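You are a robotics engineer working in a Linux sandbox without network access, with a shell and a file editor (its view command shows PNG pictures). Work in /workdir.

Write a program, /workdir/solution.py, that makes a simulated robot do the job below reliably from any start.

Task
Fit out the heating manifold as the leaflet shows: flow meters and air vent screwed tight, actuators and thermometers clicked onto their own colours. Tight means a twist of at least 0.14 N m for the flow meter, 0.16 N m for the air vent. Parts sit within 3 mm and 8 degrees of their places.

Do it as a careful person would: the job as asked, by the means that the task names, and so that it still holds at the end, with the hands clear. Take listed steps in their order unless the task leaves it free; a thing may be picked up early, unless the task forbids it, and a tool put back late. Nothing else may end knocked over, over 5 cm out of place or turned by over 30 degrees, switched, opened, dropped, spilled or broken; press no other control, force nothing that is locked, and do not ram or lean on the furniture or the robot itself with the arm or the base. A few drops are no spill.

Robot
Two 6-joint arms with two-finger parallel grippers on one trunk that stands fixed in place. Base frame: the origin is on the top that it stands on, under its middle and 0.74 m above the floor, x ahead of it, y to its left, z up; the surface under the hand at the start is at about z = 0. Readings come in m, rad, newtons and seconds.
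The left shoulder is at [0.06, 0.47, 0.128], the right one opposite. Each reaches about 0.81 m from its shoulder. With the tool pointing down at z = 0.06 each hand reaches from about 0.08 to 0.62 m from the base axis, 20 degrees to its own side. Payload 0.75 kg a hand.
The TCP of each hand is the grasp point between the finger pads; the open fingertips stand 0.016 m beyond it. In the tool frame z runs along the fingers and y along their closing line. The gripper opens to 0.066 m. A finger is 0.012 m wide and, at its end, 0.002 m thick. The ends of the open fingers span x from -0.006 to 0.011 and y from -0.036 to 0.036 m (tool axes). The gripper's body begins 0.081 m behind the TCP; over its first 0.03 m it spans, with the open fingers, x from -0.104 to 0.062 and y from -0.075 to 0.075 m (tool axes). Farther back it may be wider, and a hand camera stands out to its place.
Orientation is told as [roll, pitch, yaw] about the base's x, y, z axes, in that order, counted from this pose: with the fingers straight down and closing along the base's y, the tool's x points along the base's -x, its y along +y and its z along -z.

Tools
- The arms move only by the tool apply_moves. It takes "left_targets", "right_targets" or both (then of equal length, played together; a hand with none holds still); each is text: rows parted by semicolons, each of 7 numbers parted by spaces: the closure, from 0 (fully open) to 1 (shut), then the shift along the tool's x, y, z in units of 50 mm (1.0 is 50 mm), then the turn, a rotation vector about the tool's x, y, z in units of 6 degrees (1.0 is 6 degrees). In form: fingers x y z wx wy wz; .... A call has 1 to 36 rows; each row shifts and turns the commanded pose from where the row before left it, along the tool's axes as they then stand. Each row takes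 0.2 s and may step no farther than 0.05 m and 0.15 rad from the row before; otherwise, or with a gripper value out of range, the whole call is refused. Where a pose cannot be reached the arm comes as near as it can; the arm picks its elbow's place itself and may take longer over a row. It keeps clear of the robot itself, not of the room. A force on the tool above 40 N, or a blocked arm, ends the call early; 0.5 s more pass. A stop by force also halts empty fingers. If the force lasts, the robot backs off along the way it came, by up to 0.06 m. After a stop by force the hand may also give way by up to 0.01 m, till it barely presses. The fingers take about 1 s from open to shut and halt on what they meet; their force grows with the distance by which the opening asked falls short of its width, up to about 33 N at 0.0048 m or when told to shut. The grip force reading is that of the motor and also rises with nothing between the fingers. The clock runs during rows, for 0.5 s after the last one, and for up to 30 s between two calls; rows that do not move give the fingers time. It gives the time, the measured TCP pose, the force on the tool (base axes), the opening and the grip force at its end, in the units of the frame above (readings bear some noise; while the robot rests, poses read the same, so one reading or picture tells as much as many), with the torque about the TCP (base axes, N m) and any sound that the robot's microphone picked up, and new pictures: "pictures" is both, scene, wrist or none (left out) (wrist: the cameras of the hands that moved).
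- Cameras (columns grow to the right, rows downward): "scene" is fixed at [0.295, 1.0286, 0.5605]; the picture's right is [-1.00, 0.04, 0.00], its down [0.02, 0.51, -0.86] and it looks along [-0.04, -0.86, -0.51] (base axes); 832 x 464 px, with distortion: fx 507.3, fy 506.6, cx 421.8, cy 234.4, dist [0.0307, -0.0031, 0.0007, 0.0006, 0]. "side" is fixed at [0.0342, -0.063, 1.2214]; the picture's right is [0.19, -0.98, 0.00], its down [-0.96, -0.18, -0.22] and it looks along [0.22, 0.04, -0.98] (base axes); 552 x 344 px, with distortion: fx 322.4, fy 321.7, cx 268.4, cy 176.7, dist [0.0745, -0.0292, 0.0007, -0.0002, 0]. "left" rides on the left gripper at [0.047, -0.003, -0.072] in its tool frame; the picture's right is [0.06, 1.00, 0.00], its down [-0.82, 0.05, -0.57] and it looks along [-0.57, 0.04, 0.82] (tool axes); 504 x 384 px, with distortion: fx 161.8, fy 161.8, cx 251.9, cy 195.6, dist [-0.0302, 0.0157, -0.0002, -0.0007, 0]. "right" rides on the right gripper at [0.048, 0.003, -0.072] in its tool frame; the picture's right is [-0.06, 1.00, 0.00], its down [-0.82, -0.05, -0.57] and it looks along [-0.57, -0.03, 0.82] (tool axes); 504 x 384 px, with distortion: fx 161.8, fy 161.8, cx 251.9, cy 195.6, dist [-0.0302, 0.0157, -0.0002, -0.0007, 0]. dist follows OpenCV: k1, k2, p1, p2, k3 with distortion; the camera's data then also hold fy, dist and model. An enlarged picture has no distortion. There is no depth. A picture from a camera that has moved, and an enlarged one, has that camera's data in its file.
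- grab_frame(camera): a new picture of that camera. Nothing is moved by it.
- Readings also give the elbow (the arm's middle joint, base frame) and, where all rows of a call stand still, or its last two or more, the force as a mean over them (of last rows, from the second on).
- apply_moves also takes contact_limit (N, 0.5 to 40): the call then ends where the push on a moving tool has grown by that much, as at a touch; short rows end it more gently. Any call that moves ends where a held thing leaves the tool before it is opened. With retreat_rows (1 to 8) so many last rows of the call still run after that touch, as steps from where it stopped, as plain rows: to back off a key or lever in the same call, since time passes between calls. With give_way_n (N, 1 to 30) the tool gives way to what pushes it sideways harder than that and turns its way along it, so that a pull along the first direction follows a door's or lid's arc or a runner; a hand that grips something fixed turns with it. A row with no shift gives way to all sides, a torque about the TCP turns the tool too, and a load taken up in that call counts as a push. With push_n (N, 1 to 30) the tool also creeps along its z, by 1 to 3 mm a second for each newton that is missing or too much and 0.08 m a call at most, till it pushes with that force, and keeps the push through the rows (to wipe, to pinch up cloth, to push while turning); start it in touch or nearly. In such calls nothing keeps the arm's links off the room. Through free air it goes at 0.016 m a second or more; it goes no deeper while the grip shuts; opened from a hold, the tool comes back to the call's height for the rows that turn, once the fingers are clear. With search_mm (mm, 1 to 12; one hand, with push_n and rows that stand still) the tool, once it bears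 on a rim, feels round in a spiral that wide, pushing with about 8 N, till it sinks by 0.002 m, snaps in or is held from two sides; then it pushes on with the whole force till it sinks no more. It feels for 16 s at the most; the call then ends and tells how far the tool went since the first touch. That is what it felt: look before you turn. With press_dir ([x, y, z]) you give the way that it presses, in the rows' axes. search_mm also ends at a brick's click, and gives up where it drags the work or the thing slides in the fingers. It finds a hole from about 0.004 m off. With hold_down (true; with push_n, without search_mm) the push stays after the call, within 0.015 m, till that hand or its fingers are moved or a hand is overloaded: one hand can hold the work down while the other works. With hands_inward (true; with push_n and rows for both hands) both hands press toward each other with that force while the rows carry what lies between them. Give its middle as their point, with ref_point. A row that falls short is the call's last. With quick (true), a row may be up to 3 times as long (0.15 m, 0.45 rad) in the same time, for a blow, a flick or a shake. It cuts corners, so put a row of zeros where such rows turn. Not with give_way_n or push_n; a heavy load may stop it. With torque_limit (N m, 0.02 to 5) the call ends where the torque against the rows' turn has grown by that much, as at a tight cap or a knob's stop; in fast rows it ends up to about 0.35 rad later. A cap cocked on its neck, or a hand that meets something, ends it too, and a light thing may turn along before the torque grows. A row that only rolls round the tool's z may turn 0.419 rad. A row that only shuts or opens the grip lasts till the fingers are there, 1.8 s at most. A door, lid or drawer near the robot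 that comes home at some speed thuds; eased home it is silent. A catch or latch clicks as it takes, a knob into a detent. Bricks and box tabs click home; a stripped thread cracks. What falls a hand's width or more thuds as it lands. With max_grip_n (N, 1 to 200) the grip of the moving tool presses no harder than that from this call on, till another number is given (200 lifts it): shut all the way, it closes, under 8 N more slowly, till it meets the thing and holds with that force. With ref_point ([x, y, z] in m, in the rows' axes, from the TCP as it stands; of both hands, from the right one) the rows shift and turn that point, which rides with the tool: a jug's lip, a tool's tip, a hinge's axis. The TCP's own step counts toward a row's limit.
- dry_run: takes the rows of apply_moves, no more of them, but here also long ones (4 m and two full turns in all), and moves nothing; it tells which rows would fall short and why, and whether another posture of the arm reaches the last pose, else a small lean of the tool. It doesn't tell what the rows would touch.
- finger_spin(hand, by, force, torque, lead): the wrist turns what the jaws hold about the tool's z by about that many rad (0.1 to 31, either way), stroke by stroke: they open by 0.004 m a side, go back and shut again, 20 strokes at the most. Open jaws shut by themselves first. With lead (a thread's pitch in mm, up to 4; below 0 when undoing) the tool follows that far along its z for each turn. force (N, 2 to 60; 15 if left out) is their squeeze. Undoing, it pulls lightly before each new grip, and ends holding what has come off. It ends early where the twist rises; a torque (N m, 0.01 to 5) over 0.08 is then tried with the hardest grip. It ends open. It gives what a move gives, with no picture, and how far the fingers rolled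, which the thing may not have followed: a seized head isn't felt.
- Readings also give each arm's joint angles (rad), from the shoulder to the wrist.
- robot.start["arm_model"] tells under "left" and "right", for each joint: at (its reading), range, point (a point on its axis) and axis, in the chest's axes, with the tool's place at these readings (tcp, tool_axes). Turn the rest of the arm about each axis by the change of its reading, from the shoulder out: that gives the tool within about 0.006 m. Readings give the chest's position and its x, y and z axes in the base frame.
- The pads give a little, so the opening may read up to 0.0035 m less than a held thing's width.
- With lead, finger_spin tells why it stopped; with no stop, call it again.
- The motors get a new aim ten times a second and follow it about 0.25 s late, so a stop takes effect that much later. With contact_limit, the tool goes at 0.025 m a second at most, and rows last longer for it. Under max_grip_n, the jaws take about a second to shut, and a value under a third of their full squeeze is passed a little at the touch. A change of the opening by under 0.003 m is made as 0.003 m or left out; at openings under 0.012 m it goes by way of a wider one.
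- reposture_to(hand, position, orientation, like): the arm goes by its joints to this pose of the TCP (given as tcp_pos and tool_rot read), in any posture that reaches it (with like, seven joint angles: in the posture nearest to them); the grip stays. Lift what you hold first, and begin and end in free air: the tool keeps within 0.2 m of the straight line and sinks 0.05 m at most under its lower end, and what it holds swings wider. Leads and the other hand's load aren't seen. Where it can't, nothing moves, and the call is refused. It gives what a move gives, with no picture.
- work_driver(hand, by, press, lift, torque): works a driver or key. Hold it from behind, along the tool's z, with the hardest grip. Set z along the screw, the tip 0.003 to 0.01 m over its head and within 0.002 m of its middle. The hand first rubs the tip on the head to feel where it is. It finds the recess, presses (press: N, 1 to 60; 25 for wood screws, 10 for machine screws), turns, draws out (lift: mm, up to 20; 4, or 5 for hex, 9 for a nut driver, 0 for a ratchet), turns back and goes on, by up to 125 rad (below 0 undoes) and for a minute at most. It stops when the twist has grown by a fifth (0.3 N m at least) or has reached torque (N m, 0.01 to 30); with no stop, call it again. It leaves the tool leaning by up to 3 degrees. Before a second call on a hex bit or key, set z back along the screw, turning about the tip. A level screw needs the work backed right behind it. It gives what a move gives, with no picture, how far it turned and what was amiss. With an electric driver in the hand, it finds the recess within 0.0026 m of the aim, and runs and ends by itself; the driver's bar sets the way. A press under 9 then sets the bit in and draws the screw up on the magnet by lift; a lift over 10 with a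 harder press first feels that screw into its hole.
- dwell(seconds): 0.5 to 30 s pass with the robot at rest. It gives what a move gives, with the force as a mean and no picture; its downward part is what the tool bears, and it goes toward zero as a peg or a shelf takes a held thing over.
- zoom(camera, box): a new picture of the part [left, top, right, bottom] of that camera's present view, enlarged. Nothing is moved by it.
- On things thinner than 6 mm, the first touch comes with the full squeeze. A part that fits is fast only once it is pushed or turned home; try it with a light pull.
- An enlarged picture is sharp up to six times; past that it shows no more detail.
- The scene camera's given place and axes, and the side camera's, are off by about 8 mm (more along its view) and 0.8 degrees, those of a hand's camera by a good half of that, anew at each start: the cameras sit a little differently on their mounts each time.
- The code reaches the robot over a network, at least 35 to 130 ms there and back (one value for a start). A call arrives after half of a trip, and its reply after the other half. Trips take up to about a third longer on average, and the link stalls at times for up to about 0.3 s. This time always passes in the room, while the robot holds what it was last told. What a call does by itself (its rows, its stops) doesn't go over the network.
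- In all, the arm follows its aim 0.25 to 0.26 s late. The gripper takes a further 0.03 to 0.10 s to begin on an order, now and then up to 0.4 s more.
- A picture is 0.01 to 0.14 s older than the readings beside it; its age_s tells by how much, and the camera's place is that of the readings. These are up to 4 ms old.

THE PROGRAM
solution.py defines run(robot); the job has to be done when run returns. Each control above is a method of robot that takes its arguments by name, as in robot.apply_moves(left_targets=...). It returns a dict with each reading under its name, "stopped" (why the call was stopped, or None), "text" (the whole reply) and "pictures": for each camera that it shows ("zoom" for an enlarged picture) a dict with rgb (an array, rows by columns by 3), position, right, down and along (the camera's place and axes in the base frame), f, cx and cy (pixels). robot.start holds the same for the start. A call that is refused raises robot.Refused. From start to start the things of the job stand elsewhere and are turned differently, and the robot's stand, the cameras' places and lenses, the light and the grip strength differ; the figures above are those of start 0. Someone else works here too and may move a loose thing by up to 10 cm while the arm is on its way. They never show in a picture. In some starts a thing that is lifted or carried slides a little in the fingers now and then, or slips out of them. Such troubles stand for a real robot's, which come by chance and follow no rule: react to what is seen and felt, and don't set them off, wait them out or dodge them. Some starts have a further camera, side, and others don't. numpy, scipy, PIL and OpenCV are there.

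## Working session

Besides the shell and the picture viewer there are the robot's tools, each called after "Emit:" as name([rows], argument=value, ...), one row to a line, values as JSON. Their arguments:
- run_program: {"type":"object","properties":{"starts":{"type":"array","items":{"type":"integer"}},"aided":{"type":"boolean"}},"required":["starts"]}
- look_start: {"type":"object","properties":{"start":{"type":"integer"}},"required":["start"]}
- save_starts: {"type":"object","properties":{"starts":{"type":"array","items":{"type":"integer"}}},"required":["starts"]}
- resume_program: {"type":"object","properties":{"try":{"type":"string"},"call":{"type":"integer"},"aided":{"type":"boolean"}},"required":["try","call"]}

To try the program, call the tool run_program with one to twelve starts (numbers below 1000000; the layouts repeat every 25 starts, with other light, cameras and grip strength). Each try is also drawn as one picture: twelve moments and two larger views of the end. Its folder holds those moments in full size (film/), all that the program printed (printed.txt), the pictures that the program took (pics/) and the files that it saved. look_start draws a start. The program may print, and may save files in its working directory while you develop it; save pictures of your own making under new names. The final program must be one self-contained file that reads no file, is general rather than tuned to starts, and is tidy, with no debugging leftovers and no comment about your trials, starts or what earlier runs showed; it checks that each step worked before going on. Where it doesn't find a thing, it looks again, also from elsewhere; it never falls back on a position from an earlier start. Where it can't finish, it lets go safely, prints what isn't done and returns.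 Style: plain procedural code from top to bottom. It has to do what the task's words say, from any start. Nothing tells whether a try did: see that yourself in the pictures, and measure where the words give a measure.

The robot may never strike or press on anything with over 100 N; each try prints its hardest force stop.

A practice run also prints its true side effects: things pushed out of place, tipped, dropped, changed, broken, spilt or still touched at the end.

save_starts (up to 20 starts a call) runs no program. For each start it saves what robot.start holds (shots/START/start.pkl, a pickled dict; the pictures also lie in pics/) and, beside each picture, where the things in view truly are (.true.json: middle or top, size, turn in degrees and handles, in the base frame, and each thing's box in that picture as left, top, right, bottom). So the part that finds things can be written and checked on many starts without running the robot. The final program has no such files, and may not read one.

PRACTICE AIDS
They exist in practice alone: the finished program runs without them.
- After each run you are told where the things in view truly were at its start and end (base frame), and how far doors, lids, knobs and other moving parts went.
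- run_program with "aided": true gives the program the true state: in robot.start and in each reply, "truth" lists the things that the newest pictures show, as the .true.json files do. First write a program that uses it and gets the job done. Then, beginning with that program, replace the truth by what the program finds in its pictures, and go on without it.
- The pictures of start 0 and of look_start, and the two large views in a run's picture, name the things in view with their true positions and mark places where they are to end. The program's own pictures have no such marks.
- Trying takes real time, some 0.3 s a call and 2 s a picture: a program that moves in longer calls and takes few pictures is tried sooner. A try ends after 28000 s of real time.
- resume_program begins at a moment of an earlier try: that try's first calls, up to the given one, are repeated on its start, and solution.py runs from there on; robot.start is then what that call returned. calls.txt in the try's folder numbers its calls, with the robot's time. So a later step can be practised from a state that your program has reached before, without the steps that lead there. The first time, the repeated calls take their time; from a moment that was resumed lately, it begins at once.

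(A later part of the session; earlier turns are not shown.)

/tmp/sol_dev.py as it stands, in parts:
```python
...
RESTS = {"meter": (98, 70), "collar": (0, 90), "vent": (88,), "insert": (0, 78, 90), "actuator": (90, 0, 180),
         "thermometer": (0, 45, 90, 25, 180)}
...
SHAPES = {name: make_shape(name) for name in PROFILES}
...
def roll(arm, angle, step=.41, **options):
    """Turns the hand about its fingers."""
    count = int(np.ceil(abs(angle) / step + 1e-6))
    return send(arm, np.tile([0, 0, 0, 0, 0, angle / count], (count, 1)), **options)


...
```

View /tmp/a.png

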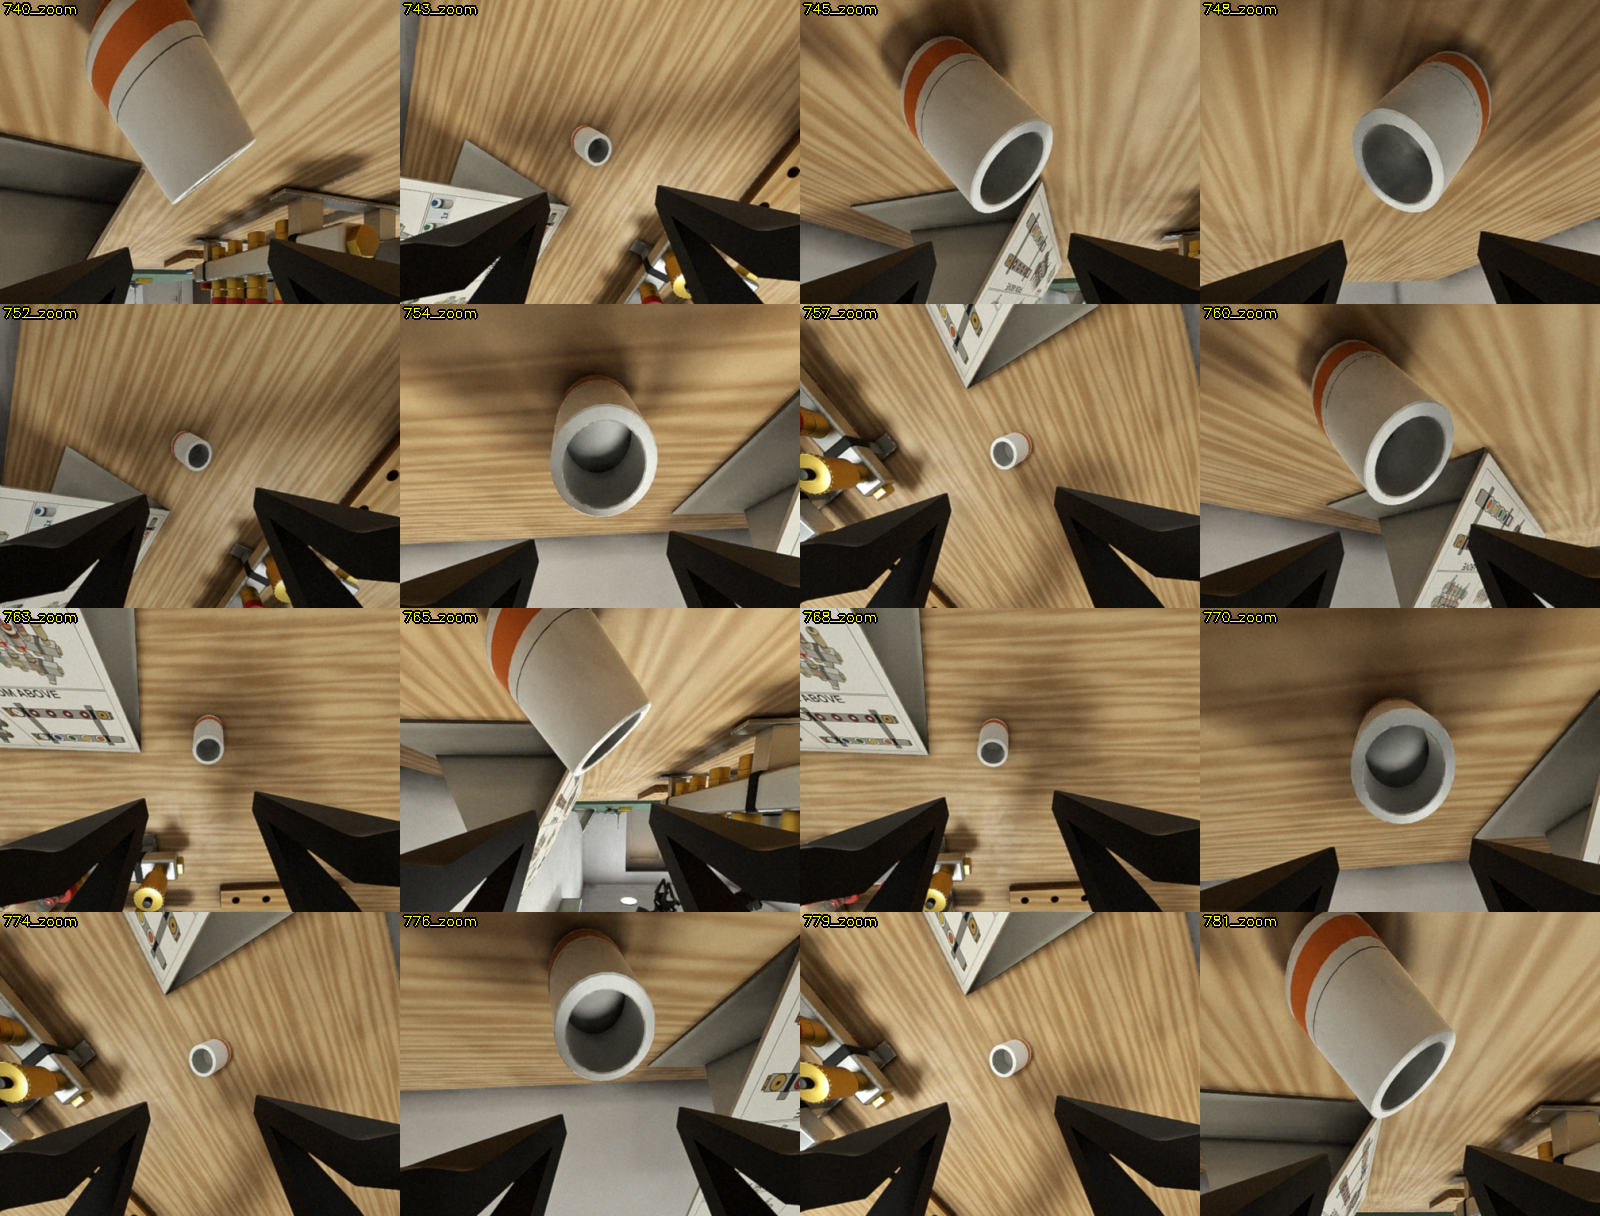

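```bash
cd /workdir && python3 dev/mont.py 4 400 $(for n in 713 726 730 738; do echo runs/042_start72/pics/${n}_zoom.png; done); sed -n 670,684p runs/042_start72/calls.txt; cat runs/042_start72/pics/738_zoom.json; cat src/g_plan.py
```

```text
670 1261.8 s apply_moves
671 1261.8 s zoom
672 1272.3 s apply_moves
673 1273.5 s apply_moves
674 1273.5 s zoom
675 1275.1 s apply_moves
676 1276.2 s apply_moves
677 1277.8 s apply_moves
678 1280.4 s apply_moves
679 1281.8 s apply_moves
680 1284.2 s apply_moves
681 1286.2 s apply_moves
682 1286.2 s zoom
683 1294.4 s apply_moves
684 1294.5 s zoom
{"position": [0.506, -0.2091, 0.3095], "right": [-0.0596, -0.9962, -0.0628], "down": [-0.9326, 0.0331, 0.3593], "along": [-0.3558, 0.08, -0.9311], "f": 238.8, "cx": 244.6, "cy": 291.4, "age_s": 0.032}# ---------------------------------------------------------------- choosing grasps

PICK_RISE = .055
SPARE_GAP = .014


def as_grasp(held):
    """The held part with its own axes, given in the tool's."""
    axis = unit(held["axis"] * [1, 0, 1])
    return dict(held, R=np.column_stack([np.cross([0, 1, 0], axis), [0, 1, 0], axis]))


def make_grasps(name):
    """The ways in which the part can lie between the fingers, each as the part in tool axes.

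    It is a drawback if the hand camera sees the part end on: its lean is then hard to measure, and it hides its place.
    """
    grasps = []
    for width, height, merit in HOLDS[name.split()[-1]]:
        width, height = width / 1000, height / 1000
        fingers = finger_points(width, np.linspace(.0155, -.05, 14)).reshape(-1, 3)
        for depth, angle in zip(*grid([.011, .005, -.001], np.radians(np.arange(-142.5, 143, 7.5)))):
            axis = np.array([np.sin(angle), 0, -np.cos(angle)])
            grasp = solid(name, [.002, 0, depth] - axis * height, axis)
            wider = [body for body in drums_of([grasp]) if body["half"][0] > width / 2 + .002]
            if name == "valve insert":
                wider.append(drum(grasp["foot"], axis, .014, -.003, .01))
            if all(distance_to(body, fingers).min() > .002 for body in wider):
                end_on = np.exp(-(angle_between(axis, HAND_CAMERA - middle(grasp)) / .33) ** 2)
                grasps.append(dict(as_grasp(grasp), width=width,
                                   merit=merit - 30 * max(depth - .005, 0) - .25 * min(abs(angle), 1.6) - .8 * end_on))
    return grasps


GRASPS = {name: make_grasps(name) for name in NAMES}


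def pose_for(held, goal, R):
    """The tool's pose, with axes near R, that brings what it holds to the goal."""
    axis = R @ held["axis"]
    R = turn(unit(np.cross(axis, goal["axis"])) * angle_between(axis, goal["axis"])) @ R
    return goal["foot"] - R @ held["foot"], R


def ways_to_hold(arm, part, rise, bodies, grasps, wanted=None):
    """For each grasp a score up to 2, negative if it won't do, and the best joint readings to hold the part as it lies."""
    index, azimuth = grid(np.arange(len(grasps)) if wanted is None else np.flatnonzero(wanted), np.arange(24) * np.pi / 12)
    R = frame_of(part["axis"]) @ about(2, azimuth) @ back(np.array([grasp["R"] for grasp in grasps]))[index]
    index, R = index[R[:, 2, 2] < -.4], R[R[:, 2, 2] < -.4]
    p = part["foot"] - apply(R, np.array([grasp["foot"] for grasp in grasps])[index])
    q = np.array([joints_for(arm, p + UP * rise * share, R) for share in (0, .4, 1)])
    margin = joint_margin(q).min(0)
    room = np.where(margin > .02, .02, -1)
    widths = np.array([grasp["width"] for grasp in grasps])[index]
    for width in set(widths):
        for level in q:
            some = (widths == width) & (room > .004)
            if some.any():
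                room[some] = np.minimum(room[some], clearance(arm, level[some], hand_balls(width + SPARE_GAP), bodies, .02))
    scores = np.where(room > .004, np.sqrt(np.clip((room - .004) / .012, 0, 1)) + np.sqrt(np.clip(margin / .25, 0, 1)), -1)
    for shunned in arm["shunned"]:
        scores = np.where(scores > 0, scores * (1 - .8 * np.exp(-(norm(q[0] - shunned) / .4) ** 2)), -1)
    best, joints = np.full(len(grasps), -1.), np.zeros((len(grasps), 6))
    for k in np.argsort(scores - .04 * abs(np.nan_to_num(q[0][:, [3, 5]])).sum(1)):
        if scores[k] > 0:
            best[index[k]], joints[index[k]] = scores[k], q[0, k]
    return best, joints


def ways_to_pick(job, arm, part, wanted=None, but=None):
    """The ways to pick a part. The more often it was found hemmed in, the closer the fingers may come to other things."""
    slack = .003 * np.clip(part.get("hemmed in", 0) - 1, 0, 3)
    bodies = [dict(body, slack=body.get("slack", 0) + slack) for body in obstacles(job, [but or part])]
    return ways_to_hold(arm, part, PICK_RISE, bodies, GRASPS[part["name"]], wanted)


def bodies_round(job, goal):
    """The obstacles near a place on the manifold. The fingers may come close to what the part is set on."""
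    return [dict(body, slack=.004 * (norm((body["centre"] - goal["foot"])[:2]) < .006)) for body in obstacles(job)]


def ways_to_mount(job, arm, goal, grasps, wanted=None):
    return ways_to_hold(arm, goal, MOUNTS[kind_of(goal)]["clear"] + .02, bodies_round(job, goal), grasps, wanted)


def best_pair(name, first, second):
    """The best grasp that suits two places: its score, the grasp, and the joint readings at both."""
    worth = np.minimum(first[0], second[0]) + .3 * (first[0] + second[0]) + [grasp["merit"] for grasp in GRASPS[name]]
    k = np.where((first[0] > 0) & (second[0] > 0), worth, -9).argmax()
    return (worth[k] if min(first[0][k], second[0][k]) > 0 else -9), GRASPS[name][k], first[1][k], second[1][k]


def doubt(part):
    """What speaks against choosing this part: failed picks and poor pictures."""
    return .4 * part.get("failures", 0) + max(.9 - part.get("trust", 1), 0)


def staging_places(job, part, giver, taker, lean):
    """Free places on the table where the part could be laid down between two grasps, the likeliest first."""
    spots = SEARCH_SPOTS[(SEARCH_SPOTS[:, 0] > .07) & (abs(SEARCH_SPOTS[:, 1]) < .5)]
    room = np.min([distance_to(body, spots) for body in obstacles(job, [part])], 0) - SHAPES[part["name"]]["high"] / 2
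    reach = np.max([abs(norm(spots - SHOULDERS[arm["side"]]) - .38) for arm in (giver, taker)], 0)
    worth = np.where(room > .02, np.minimum(room, .06) - .5 * reach - .03 * norm(spots - middle(part)), -9)
    worth -= .3 * np.maximum(.2 - norm(spots), 0)
    for _ in range(5):
        spot = spots[worth.argmax()]
        if worth.max() < -8:
            return
        worth[norm(spots - spot) < .06] = -9
        homeward = SHOULDERS[taker["side"]] - spot
        for swing in (0, .6, -.6, 1.2, -1.2) if lean else (0,):
            yield resting(part["name"], lean, heading_of(homeward) + swing, spot)


def plan_staging(job, picks, mounts, lean, worth_now):
    """Plans to lay a part down at this lean for a better grasp. A place that leads nowhere yet is a last resort."""
    plans = []
    for part, giver, pick in sorted(picks, key=lambda entry: doubt(entry[0]) - 3 * entry[2][0].max())[:3]:
        for taker in sorted(job["arms"], key=lambda arm: -mounts[arm["side"]][0].max()):
            mount = mounts[taker["side"]]
            for place in staging_places(job, part, giver, taker, lean) if min(pick[0].max(), mount[0].max()) > 0 else ():
                if max([worth_now] + [plan[0] for plan in plans]) > 1.3:
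                    return plans
                worth, *way = best_pair(part["name"], pick, ways_to_pick(job, giver, place, pick[0] > 0, part))
                if worth > -9:
                    onward = best_pair(part["name"], ways_to_pick(job, taker, place, mount[0] > 0, part), mount)[0]
                    worth = min(worth + .5, max(onward, .1 * worth - 3)) - .7 - doubt(part)
                    plans.append((worth, giver, part, place, *way))
    return plans


def plan_carry(job, parts, goal):
    """Chooses one of the parts, an arm and a grasp to bring it to the goal, or else to a better place on the table."""
    name, plans = goal["name"], []
    mounts = {arm["side"]: ways_to_mount(job, arm, goal, GRASPS[name]) for arm in job["arms"]}
    picks = [(part, arm, ways_to_pick(job, arm, part)) for part in parts for arm in job["arms"]]
    for part, arm, pick in picks:
        worth, *way = best_pair(name, pick, mounts[arm["side"]])
        plans.append((worth - doubt(part), arm, part, goal, *way))
    note("plan", name, np.array([plan[0] for plan in plans]), "mount", np.array([m[0].max() for m in mounts.values()]), "pick", np.array([p[2][0].max() for p in picks]))  #dbg
    for lean in np.radians(RESTS[kind_of(goal)]):
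        plans += plan_staging(job, picks, mounts, lean, max(plan[0] for plan in plans))
        if max(plan[0] for plan in plans) > -2.5:
            break
    worth, *plan = max(plans, key=lambda plan: plan[0])
    if worth < -5:
        return None
    note("   ->", worth, plan[0]["side"], middle(plan[1]) * 1000, "staging" if plan[2] is not goal else "direct", plan[3]["width"], plan[3]["foot"] * 1000, np.degrees(np.arctan2(plan[3]["axis"][0], -plan[3]["axis"][2])), plan[2]["axis"], plan[2]["foot"] * 1000)  #dbg
    return plan


def plan_drag(job, arm, part):
    """Plans to straddle a lying part with the fingertips and draw it along the table to where it can be gripped.

    Returns its worth, the part in tool axes, the joint readings, and the shift.
    """
    width, height = np.divide(HOLDS[kind_of(part)][0][:2], 1000)
    tilt, lean, facing = grid(np.arange(-3, 4) * .13, np.arange(-2, 3) * .25, [0, np.pi])
    R = about(2, heading_of(part["axis"])) @ about(0, tilt) @ about(1, lean) @ TOOL_DOWN @ about(2, facing)
    p = part["foot"] + part["axis"] * height - R @ (FINGERTIP + [.003, 0, .36 * width])
    racks = job["racks"].values()
    bodies = [dict(body, slack=.004 * any(body is rack for rack in racks)) for body in obstacles(job, [part])]
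    balls, options = hand_balls(.7 * width), []
    for length, heading in zip(*grid([.03, .055, .08, .12], np.arange(48) * np.pi / 24)):
        way = np.linspace(0, length, 9)[:, None] * about(2, heading)[:, 0]
        free = np.min([distance_to(body, hull_of(part) + way[:, None]) for body in bodies], (0, 2))
        if free.min() < min(free[0], .005) - .002 or free[-1] < .008:
            continue
        q = joints_for(arm, p + np.vstack([way, way[[0, -1]] + UP * PICK_RISE])[:, None], R)
        room = np.where(joint_margin(q).min(0) > .05, .012, -1)
        for level in q:
            some = room > .003
            if some.any():
                room[some] = np.minimum(room[some], clearance(arm, level[some], balls, bodies, .012))
        k = np.where(room > .003, room - .005 * abs(tilt) - .002 * abs(lean), -1).argmax()
        if room[k] > .003:
            options.append((min(free[-1], .03) + 3 * room[k] - .1 * length, k, q[0, k], way[-1]))
    plans = [(-1,)]
    for worth, k, q, shift in sorted(options, key=lambda option: -option[0])[:6]:
        score = ways_to_pick(job, arm, moved(part, shift, np.eye(3)), but=part)[0].max()
        grasp = dict(seen_from(part, p[k], R[k]), width=.7 * width - SPARE_GAP)
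        plans.append((score + 20 * worth * (score > 0), grasp, q, shift))
    return max(plans, key=lambda plan: plan[0])
```

View /tmp/a.png

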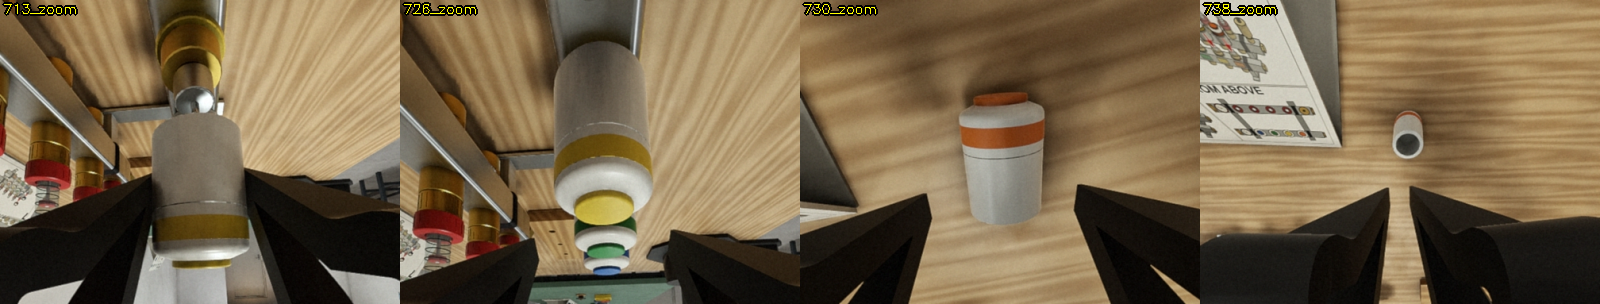

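```bash
cd /workdir && cat dev/spy.py; cat > /tmp/rests.py <<'E'
for name in ["flow meter","collar","air vent","valve insert","blue actuator","red thermometer"]:
    c=SHAPES[name]["corners"]; r,z=c[:,0],c[:,1]; r2,z2=np.roll(r,-1),np.roll(z,-1)
    t=np.linspace(0,1,200)[:,None]; rr=r+(r2-r)*t; zz=z+(z2-z)*t
    V=(rr**2*(z2-z)).mean(0).sum(); zc=(rr**2*zz*(z2-z)).mean(0).sum()/V
    for com in (zc-.004,zc,zc+.004):
        L=np.radians(np.arange(-20,200.1,.5)); h=(np.outer(abs(np.sin(L)),r)-np.outer(np.cos(L),z-com)).max(1)
        out=[]
        for k in range(1,len(L)-1):
            if h[k]<h[k-1] and h[k]<=h[k+1] and -.01<L[k]<3.15:
                a=k
                while a>0 and h[a-1]>=h[a]: a-=1
                b=k
                while b<len(L)-1 and h[b+1]>=h[b]: b+=1
                out.append(f"{np.degrees(L[k]):.0f}(h{h[k]*1e3:.1f},bar{(min(h[a],h[b])-h[k])*1e3:.2f})")
        print(name,f"com {com*1e3:.1f}",out,RESTS[name.split()[-1]])
E
./rx /tmp/rests.py; grep -n "RESTS" src/*.py
```

```text
# ======== dev harness (not in the final file)
import pickle as _pk, time as _tm, os as _os
np.set_printoptions(precision=2, suppress=True, linewidth=220)
_D = dict(n=0, t0=_tm.time(), out=None, shown=0, views=0, dir='.')
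def note(*a):
    if _D['out'] is None: _D['out'] = open(_D['dir'] + '/out.txt', 'w')
    print(f"[{_D['n']}]", *[f'{x:.3f}' if isinstance(x, (float, np.floating)) else x for x in a], file=_D['out'], flush=True)
def show(view, things, tag, others=()):
    img = cv2.resize(view['rgb'][..., ::-1], None, fx=2, fy=2, interpolation=cv2.INTER_CUBIC)
    for c in cv2.findContours(view['masked'], cv2.RETR_LIST, cv2.CHAIN_APPROX_SIMPLE)[0]: cv2.polylines(img, [c * 2], True, (255, 0, 255), 1)
    for u in project(view, edges_of(view, things, depth_map(view, list(things) + list(others)))[0]): cv2.circle(img, tuple(np.round(((u + .5) * 2 - .5) * 8).astype(int)), 8, (0, 255, 0), -1, cv2.LINE_AA, 3)
    _os.makedirs(_D['dir'] + '/dbg', exist_ok=True); cv2.imwrite(f"{_D['dir']}/dbg/{_D['n']:04d}_{_D['shown'] % 100:02d}{tag.replace(' ', '_')}.jpg", img); _D['shown'] += 1
def keep_view(arm, view):
    view['n'] = _D['n']
    with open(_D['dir'] + '/views.pkl', 'ab') as f: _pk.dump(dict({k: v for k, v in view.items() if k not in ('rgb', 'lab', 'masked')}, side=arm['side'], gap=arm['gap'], errors=arm['errors'], held=arm['held']), f)
def save_job(job, name):
    j = dict(job, arms=[{k: v for k, v in a.items() if k not in ('robot', 'reply')} for a in job['arms']]); j.pop('robot', None)
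    _pk.dump(j, open(f"{_D['dir']}/job_{name}.pkl", 'wb')); note('saved', name)
def load_job(robot, path):
    job = _pk.load(open(path, 'rb'))
    for a in job['arms']:
        a['robot'] = robot; a.setdefault('pressing', False); take_readings(a, robot.start)
    return job
class Spy:
    def __init__(s, robot):
        s.r = robot; s.start = robot.start; s.Refused = robot.Refused; s.f = open('calls.pkl', 'wb'); _pk.dump(('start', {}, robot.start), s.f); s.f.flush()
    def __getattr__(s, name):
        def call(**k):
            r = getattr(s.r, name)(**k); _D['n'] += 1; _D['truth'] = r.get('truth', _D.get('truth'))
            d = dict(r, pictures={c: dict(p, rgb=cv2.imencode('.png', p['rgb'], [16, 1])[1]) for c, p in r.get('pictures', {}).items()})
            _pk.dump((name, k, d), s.f); s.f.flush()
            extra = [l for l in r.get('text','').split('\n') if not l.startswith(('left_', 'right_', 'time_s', 'chest', 'left joints', 'right joints', 'stops so far')) and l.strip()]
            if name != 'zoom' and (extra or r.get('stopped')): note('   >', name, {a: b for a, b in k.items() if 'targets' not in a}, ' | '.join(extra)[:400])
            return r
        return call
_run = run
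def run(robot):
    try: _run(Spy(robot) if type(robot).__name__ != 'Replay' else robot)
    finally: note('real s', _tm.time() - _D['t0'], 'cpu', _tm.process_time())
def state(arm, goal=None, tag=''):
    r = arm['reply']; s = arm['side']; p, R = tool_pose(arm); pa = tool_pose(arm, arm['aim'])[0]
    f = moved(arm['held'], p, R) if arm['held'] else None
    note(tag, 'foot-goal' if f else 'tcp-goal', ((f['foot'] if f else p) - goal['foot']) * 1000, 'tilt', np.degrees((f['axis'] if f else -R[:, 2])[:2]), 'aim-tcp', (pa - p) * 1000, 'F', np.array(r.get(s + '_mean force', r[s + '_contact_force'])), 'M', np.array(r[s + '_moment']), 'gap', arm['gap'] * 1000, 't', r['time_s'])
def peek(arm, point, tag, things=(), margin=.04):
    v = look(arm, np.array(point), margin); show(v, list(things), tag); return v
def scene_peek(robot, point, tag, half=45):
    c = robot.grab_frame(camera='scene')['pictures']['scene'] if 'scene' not in _D else _D['scene']; _D['scene'] = c
    d = np.array(point) - c['position']; u = np.array([d @ c['right'], d @ c['down']]) / (d @ c['along']) * c['f'] + [c['cx'], c['cy']]
    im = robot.zoom(camera='scene', box=[int(u[0] - half * 1.8), int(u[1] - half), int(u[0] + half * 1.8), int(u[1] + half)])['pictures']['zoom']['rgb']
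    _os.makedirs('dbg', exist_ok=True); cv2.imwrite(f"dbg/{_D['n']:04d}_scene_{tag}.jpg", im[..., ::-1])
def st(arm, goal, thing=None):
    f = moved(thing or arm['held'], *tool_pose(arm)); r = arm['reply']; s = arm['side']
    return ','.join(f'{x:.1f}' for x in (f['foot'] - goal['foot']) * 1000) + f" t{np.degrees(angle_between(f['axis'], goal['axis'])):.1f} Fz{r.get(s + '_mean force', r[s + '_contact_force'])[2]:.0f}"
flow meter com 25.8 ['0(h25.8,bar0.62)', '90(h12.7,bar0.00)', '98(h12.6,bar0.11)', '180(h43.4,bar0.28)'] (98, 70)
flow meter com 29.8 ['0(h29.8,bar0.54)', '98(h12.0,bar18.33)', '180(h39.4,bar0.30)'] (98, 70)
flow meter com 33.8 ['0(h33.8,bar0.48)', '98(h11.5,bar22.82)', '180(h35.4,bar0.34)'] (98, 70)
collar com 2.6 ['0(h2.6,bar4.39)', '90(h14.1,bar0.11)', '180(h10.6,bar3.91)'] (0, 90)
collar com 6.6 ['0(h6.6,bar4.15)', '90(h14.1,bar1.14)', '180(h6.6,bar4.15)'] (0, 90)
collar com 10.6 ['0(h10.6,bar3.91)', '90(h14.1,bar0.11)', '180(h2.6,bar4.39)'] (0, 90)
air vent com 34.1 ['0(h34.1,bar0.20)', '88(h15.4,bar18.87)', '180(h34.0,bar0.25)'] (88,)
air vent com 38.1 ['0(h38.1,bar0.18)', '88(h15.5,bar11.32)', '144(h26.8,bar0.00)', '180(h30.0,bar0.28)'] (88,)
air vent com 42.1 ['0(h42.1,bar0.16)', '88(h15.7,bar8.09)', '144(h23.6,bar0.17)', '180(h26.0,bar0.32)'] (88,)
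valve insert com 11.2 ['0(h11.2,bar1.33)', '78(h8.9,bar3.76)', '180(h20.7,bar0.09)'] (0, 78, 90)
valve insert com 15.2 ['0(h15.2,bar1.09)', '78(h9.7,bar0.00)', '90(h9.6,bar0.17)', '180(h16.7,bar0.11)'] (0, 78, 90)
valve insert com 19.2 ['0(h19.2,bar0.87)', '90(h9.6,bar1.79)', '140(h11.0,bar0.36)', '180(h12.7,bar0.14)'] (0, 78, 90)
blue actuator com 28.8 ['0(h28.8,bar4.95)', '90(h19.6,bar7.73)', '135(h27.3,bar0.00)', '180(h25.9,bar2.40)'] (90, 0, 180)
blue actuator com 32.8 ['0(h32.8,bar4.71)', '90(h19.6,bar5.11)', '136(h24.4,bar0.12)', '144(h24.5,bar0.02)', '180(h21.9,bar2.65)'] (90, 0, 180)
blue actuator com 36.8 ['0(h36.8,bar4.47)', '90(h19.6,bar2.89)', '144(h21.3,bar0.03)', '180(h17.9,bar2.89)'] (90, 0, 180)
red thermometer com 16.5 ['0(h16.5,bar0.33)', '45(h14.1,bar2.75)', '90(h18.4,bar0.06)', '180(h11.8,bar5.00)'] (0, 45, 90, 25, 180)
red thermometer com 20.5 ['0(h20.5,bar0.26)', '45(h16.9,bar2.28)', '90(h18.4,bar0.81)', '180(h7.8,bar5.24)'] (0, 45, 90, 25, 180)
red thermometer com 24.5 ['0(h24.5,bar0.22)', '45(h19.7,bar0.97)', '90(h18.4,bar0.19)', '180(h3.8,bar5.48)'] (0, 45, 90, 25, 180)
src/a_head.py:93:RESTS = {"meter": (98, 70), "collar": (0, 90), "vent": (88,), "insert": (0, 78, 90), "actuator": (90, 0, 180),
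src/f_find.py:115:        for lean, level in zip(*grid(RESTS[name.split()[-1]], levels)):
src/g_plan.py:141:    for lean in np.radians(RESTS[kind_of(goal)]):
src/h_handle.py:189:    for lean in np.radians([*RESTS[kind_of(held)], 0, 45]):
```

```bash
cd /workdir && cat src/d_see.py | head -230
```

```text
# ---------------------------------------------------------------- seeing

def project(view, points):
    local = (points - view["p"]) @ view["R"]
    return local[..., :2] / np.maximum(local[..., 2:], 1e-3) * view["f"] + view["centre"]


def look(arm, points, margin):
    """An enlarged picture of the hand camera that shows these points and a margin round them."""
    lens = arm["lens"]
    p, R = camera_pose(arm)
    pixels = project(dict(lens, p=p, R=R), np.vstack([points + margin * side for side in (*R.T[:2], *-R.T[:2])]))
    low, high = (np.clip(corner, 0, lens["size"]) for corner in (pixels.min(0), pixels.max(0)))
    size = lens["size"] * max(((high - low) / lens["size"]).max(), .2)
    corner = np.clip((low + high - size) / 2, 0, lens["size"] - size)
    reply = arm["robot"].zoom(camera=arm["side"], box=[int(value) for value in (*corner, *(corner + size))])
    arm["clicks"] += clicked(reply)
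    picture = reply["pictures"]["zoom"]
    rgb = picture["rgb"]
    p, R = camera_pose(arm)
    view = dict(p=p, R=R, f=picture["f"], centre=np.array([picture["cx"], picture["cy"]]), rgb=rgb, q=arm["q"],
                size=np.array(rgb.shape[1::-1]),
                lab=cv2.cvtColor(cv2.GaussianBlur(np.float32(rgb) / 255, (0, 0), .9), cv2.COLOR_RGB2Lab) * arm["gain"])
    p, R = tool_pose(arm)
    view["masked"] = np.zeros(rgb.shape[:2], np.uint8)
    for heights in ([.0165, 0, -.035], [-.035, -.052, -.062]):
        for finger in finger_points(arm["gap"] - .001, heights):
            paint_hull(view, view["masked"], p + finger @ R.T, 1)
    view["masked"] = cv2.dilate(view["masked"], np.ones((5, 5), np.uint8))
    keep_view(arm, view)  #dbg
    return view


def paint_hull(view, image, points, value):
    """Paints the convex body round these points, as far as it lies in front of the camera."""
    depths = (points - view["p"]) @ view["R"][:, 2] - .01
    ahead, behind = grid(np.flatnonzero(depths > 0), np.flatnonzero(depths <= 0))
    cuts = points[ahead] + (points[behind] - points[ahead]) * (depths[ahead] / (depths[ahead] - depths[behind]))[:, None]
    if (depths > 0).any():
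        cv2.fillConvexPoly(image, cv2.convexHull(np.int32(project(view, np.vstack([points[depths > 0], cuts])))), value)


def sample(image, pixels):
    """The image's values at these pixels, read between the pixels' centres."""
    pixels = np.float32(pixels)
    return cv2.remap(image, pixels[..., 0], pixels[..., 1], cv2.INTER_LINEAR, borderMode=cv2.BORDER_REPLICATE)


def unmasked(view, pixels):
    """Which of these pixels lie in the picture and are not masked out."""
    return (pixels > 0).all(-1) & (pixels < view["size"]).all(-1) & (sample(view["masked"], pixels) == 0)


def hidden(shape, points, eye):
    """Which points the shape hides from the eye, all in the shape's axes."""
    rays = unit(eye - points)
    centre = UP * (shape["low"] + shape["high"]) / 2
    nearest = ((centre - points) * rays).sum(1)
    bound = shape["radius"] ** 2 + (shape["high"] - centre[2]) ** 2
    lengths = np.maximum(nearest + np.sqrt(np.maximum(bound - norm(centre - points) ** 2 + nearest ** 2, 0)), 0)
    probes = points[:, None] + (lengths[:, None] * np.linspace(0, 1, 36) ** 1.3)[..., None] * rays[:, None]
    rows = np.clip(((probes[..., 2] - shape["low"]) * 4000 + 4.5).astype(int), 0, len(shape["opaque"]) - 1)
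    columns = np.minimum((np.hypot(probes[..., 0], probes[..., 1]) * 4000 + .5).astype(int), 99)
    return shape["opaque"][rows, columns].any(1)


def outline(shape, eye, spacing):
    """The edges that the eye sees, in the shape's axes: rows of point, direction, and whether it is a thin line."""
    off_axis, bearing = np.hypot(eye[0], eye[1]), heading_of(eye)
    looks, normals, rows = shape["looks"], shape["normals"], []

    def ring_angles(r):
        count = max(8, int(2 * np.pi * r / spacing))
        return (np.arange(count) + .5) * 2 * np.pi / count

    def add(r, z, angles, around, outward, upward, thin=0):
        c, s = np.cos(angles + bearing), np.sin(angles + bearing)
        direction = outward * c - around * s, outward * s + around * c, upward
        rows.append(np.column_stack(np.broadcast_arrays(r * c, r * s, z, *direction, thin)))

    for i, (r, z) in enumerate(shape["corners"]):
        if r > 0 and looks[i] and looks[i - 1]:
            angles = ring_angles(r)
            before, after = (n[0] * (off_axis * np.cos(angles) - r) + n[1] * (eye[2] - z) > 0 for n in normals[[i - 1, i]])
            sharp = looks[i] != looks[i - 1] or normals[i] @ normals[i - 1] < .5
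            convex = normals[i - 1] @ shape["steps"][i] < 0
            add(r, z, angles[(before & after & sharp) | ((before ^ after) & convex)], 1, 0, 0)
        step = shape["steps"][i]
        if normals[i, 0] > .2 and looks[i] and norm(step) > .0012:
            cosine = (r - normals[i, 1] * (eye[2] - z) / normals[i, 0]) / max(off_axis, 1e-6)
            count = max(1, int(norm(step) / spacing))
            shares = (np.arange(count) + .5) / count
            for sign in (1, -1) if abs(cosine) < 1 else ():
                add(r + shares * step[0], z + shares * step[1], sign * np.arccos(cosine), 0, *unit(step))
    for r, z in shape["lines"]:
        add(r, z, ring_angles(r), 1, 0, 0, 1)
    rows = np.vstack(rows)
    return rows[~hidden(shape, rows[:, :3], eye)]


def in_sight(view, thing):
    pixel, depth = project(view, middle(thing)), (middle(thing) - view["p"]) @ view["R"][:, 2]
    return depth > .03 and (abs(pixel - view["size"] / 2) < view["size"] / 2 + .03 * view["f"] / depth).all()


def depth_map(view, things):
    """How far the nearest of the things is at each pixel; the fingers hide all."""
    depths = np.full(view["masked"].shape, 9, np.float32)
    for thing in sorted(things, key=lambda thing: -norm(middle(thing) - view["p"])):
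        if in_sight(view, thing):
            paint_hull(view, depths, hull_of(thing), float(norm(middle(thing) - view["p"])))
    return np.where(view["masked"], np.float32(0), depths)


def edges_of(view, things, depths):
    """The visible edges of the things: points, directions, thin-line marks, and whose they are."""
    found = [np.zeros((0, 8))]
    for index, thing in enumerate(things):
        if in_sight(view, thing):
            R, distance = frame_of(thing["axis"]), norm(middle(thing) - view["p"])
            rows = outline(SHAPES[thing["name"]], (view["p"] - thing["foot"]) @ R, max(.0007, 4 * distance / view["f"]))
            rows = rows[rows[:, 2] >= thing.get("sunk", -1)]
            points = thing["foot"] + rows[:, :3] @ R.T
            pixels = np.round(project(view, points)).astype(int)
            seen = (pixels > 3).all(1) & (pixels < view["size"] - 4).all(1)
            seen[seen] = depths[pixels[seen, 1], pixels[seen, 0]] > distance - .006
            found.append(np.column_stack([points, rows[:, 3:6] @ R.T, rows[:, 6], np.full(len(rows), index)])[seen])
    found = np.vstack(found)
    return found[:, :3], found[:, 3:6], found[:, 6] > 0, found[:, 7].astype(int)


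def match_edges(view, points, directions, thin, reach):
    """For each expected edge its normal in the picture, how far along it the true edge lies, and its contrast."""
    pixels = project(view, points)
    along = unit(project(view, points + directions * 1e-4) - pixels)
    normals = along[:, ::-1] * [-1, 1]
    offsets = np.arange(-int(2.5 * reach) - 4, int(2.5 * reach) + 5)
    comb = offsets[:, None] * normals[:, None]
    across = sum(sample(view["lab"], (pixels + side * along)[:, None] + comb) for side in (-1.5, 0, 1.5)) / 3
    light = across[..., 0]
    ridge = np.minimum(light[:, 4:], light[:, :-4]) / 2 + (light[:, 4:] + light[:, :-4]) / 4 - light[:, 2:-2]
    contrast = np.where(thin[:, None], np.maximum(ridge, 0) * 1.5, norm(across[:, 3:-1] - across[:, 1:-3]))
    before, here, after = contrast[:, :-2], contrast[:, 1:-1], contrast[:, 2:]
    merit = ((here >= before) & (here > after)) * here / (here + 12) * np.exp(-.5 * (offsets[3:-3] / reach) ** 2)
    best = np.arange(len(points)), merit.argmax(1)
    before, here, after = before[best], here[best], after[best]
    misses = offsets[3:-3][best[1]] + np.clip(.5 * (before - after) / np.minimum(before - 2 * here + after, -1e-6), -.5, .5)
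    return normals, misses, (merit[best] > 0) * here


def fit(view, things, pivot, spread, reach, others=(), axes=np.eye(3), rounds=9):
    """Shifts the things, and turns them about the pivot, till their outlines meet the picture's edges.

    spread tells how far they may be off: shifts along and turns about the axes. Returns the moved things, the motion,
    its information matrix, the numbers of edge points and of things seen, the edges' contrast, and the share of the
    points that is met: closely, roughly, and on the weakest thing.
    """
    scale = np.kron(np.eye(2), axes) / np.array(spread)
    prior, motion = scale @ scale.T, np.zeros(6)
    result = dict(things=things, motion=motion, information=prior, quality=0., roughly=0., points=0, seen=0, weakest=0.)
    around = depth_map(view, others)
    for k in range(rounds):
        R = turn(motion[3:])
        now = [moved(thing, pivot + motion[:3] - R @ pivot, R) for thing in things]
        depths = np.minimum(around, depth_map(view, now)) if len(now) > 1 else around
        points, directions, thin, owners = edges_of(view, now, depths)
        if len(points) < 12:
            return dict(result, quality=0., roughly=0.)
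        local = (points - view["p"]) @ view["R"]
        width = max(1.3, reach * view["f"] / np.median(local[:, 2]) * .65 ** k)
        normals, misses, contrast = match_edges(view, points, directions, thin, width)
        clear = contrast ** 2 / (contrast ** 2 + 25)
        slope = np.column_stack([normals, -(normals * local[:, :2]).sum(1) / local[:, 2]])
        slope = slope * view["f"] / local[:, 2:] @ view["R"].T
        J = np.hstack([slope, np.cross(points - pivot - motion[:3], slope)])
        lengths = norm(np.cross(directions, unit(points - view["p"])))
        weights = lengths * clear / (1 + (misses / (.6 * width)) ** 2) / width ** 2
        information = J.T @ (J * weights[:, None])
        motion = motion + np.linalg.solve(information + prior, J.T @ (misses * weights) - prior @ motion)
        R = turn(motion[3:])
        met, near = clear * (abs(misses) < 1.3), clear * (abs(misses) < np.maximum(1.3, .0005 * view["f"] / local[:, 2]))
        result = dict(things=[moved(thing, pivot + motion[:3] - R @ pivot, R) for thing in things], motion=motion,
                      information=information, points=len(points), seen=(np.bincount(owners) > 8).sum(),
                      contrast=np.median(contrast), quality=met @ lengths / lengths.sum(),
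                      roughly=near @ lengths / lengths.sum(),
                      weakest=((np.bincount(owners, met) + 4) / (np.bincount(owners) + 4)).min())
    return result


def tones_of(job, view):
    """The picture's colours as log ratios, counted from the table's wood."""
    light = np.log(np.float32(cv2.GaussianBlur(view["rgb"], (0, 0), .6)) + 12)
    tones = np.stack([light[..., 0] - light[..., 1], light[..., 1] - light[..., 2], light[..., 1]], -1)
    some = tones[::4, ::4].reshape(-1, 3)
    wood = some[(some[:, 0] > .05) & (some[:, 0] < .5) & (some[:, 1] > .17) & (some[:, 1] < .7) & (some[:, 2] > 4.3)]
    if len(wood) > 1000:
        job["wood"] = np.median(wood, 0)
    return tones - np.float32(job["wood"])


def likeness(tones):
    """For each look, from -1 to 1, how much each colour is like it rather than like wood."""
    odds = {look: sum(np.exp(-.5 * (((tones - tone[:3]) / tone[3:]) ** 2).sum(-1)) for tone in np.float32(kinds))
            for look, kinds in TONES.items()}
    wood = odds.pop("wood") * 3 + .02
    alike = {look: np.float32(2 * value / (value + wood) - 1) for look, value in odds.items()}
    return dict(alike, wood=np.float32(2 * (wood - .02) / (wood + np.max(list(odds.values()), 0)) - 1))


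CELL = .002


def plan_view(job, view, centre, half, level):
    """The picture laid flat on a level plane round the centre, as maps of likeness. Unseen cells are zero."""
    count = 2 * int(half / CELL) + 1
    steps = (np.arange(2 * count) - count + .5) * CELL / 2
    points = np.stack([*np.meshgrid(centre[0] + steps, centre[1] + steps), np.full((2 * count,) * 2, level)], -1)
    pixels = project(view, points)
    seen = unmasked(view, pixels) & (unit(view["p"] - points)[..., 2] > .5)

    def shrink(image):
        return cv2.resize(np.float32(image), (count, count), interpolation=cv2.INTER_AREA)

    seen, tones = shrink(seen) > .99, sample(tones_of(job, view), pixels)
    maps = {look: shrink(value) * seen for look, value in likeness(tones).items()}
    return dict(maps=maps, light=shrink(tones[..., 2]) * seen, seen=seen, corner=centre[:2] - count // 2 * CELL,
                level=level, eye=view["p"])


def spot_of(plan, cell, level=0):
```

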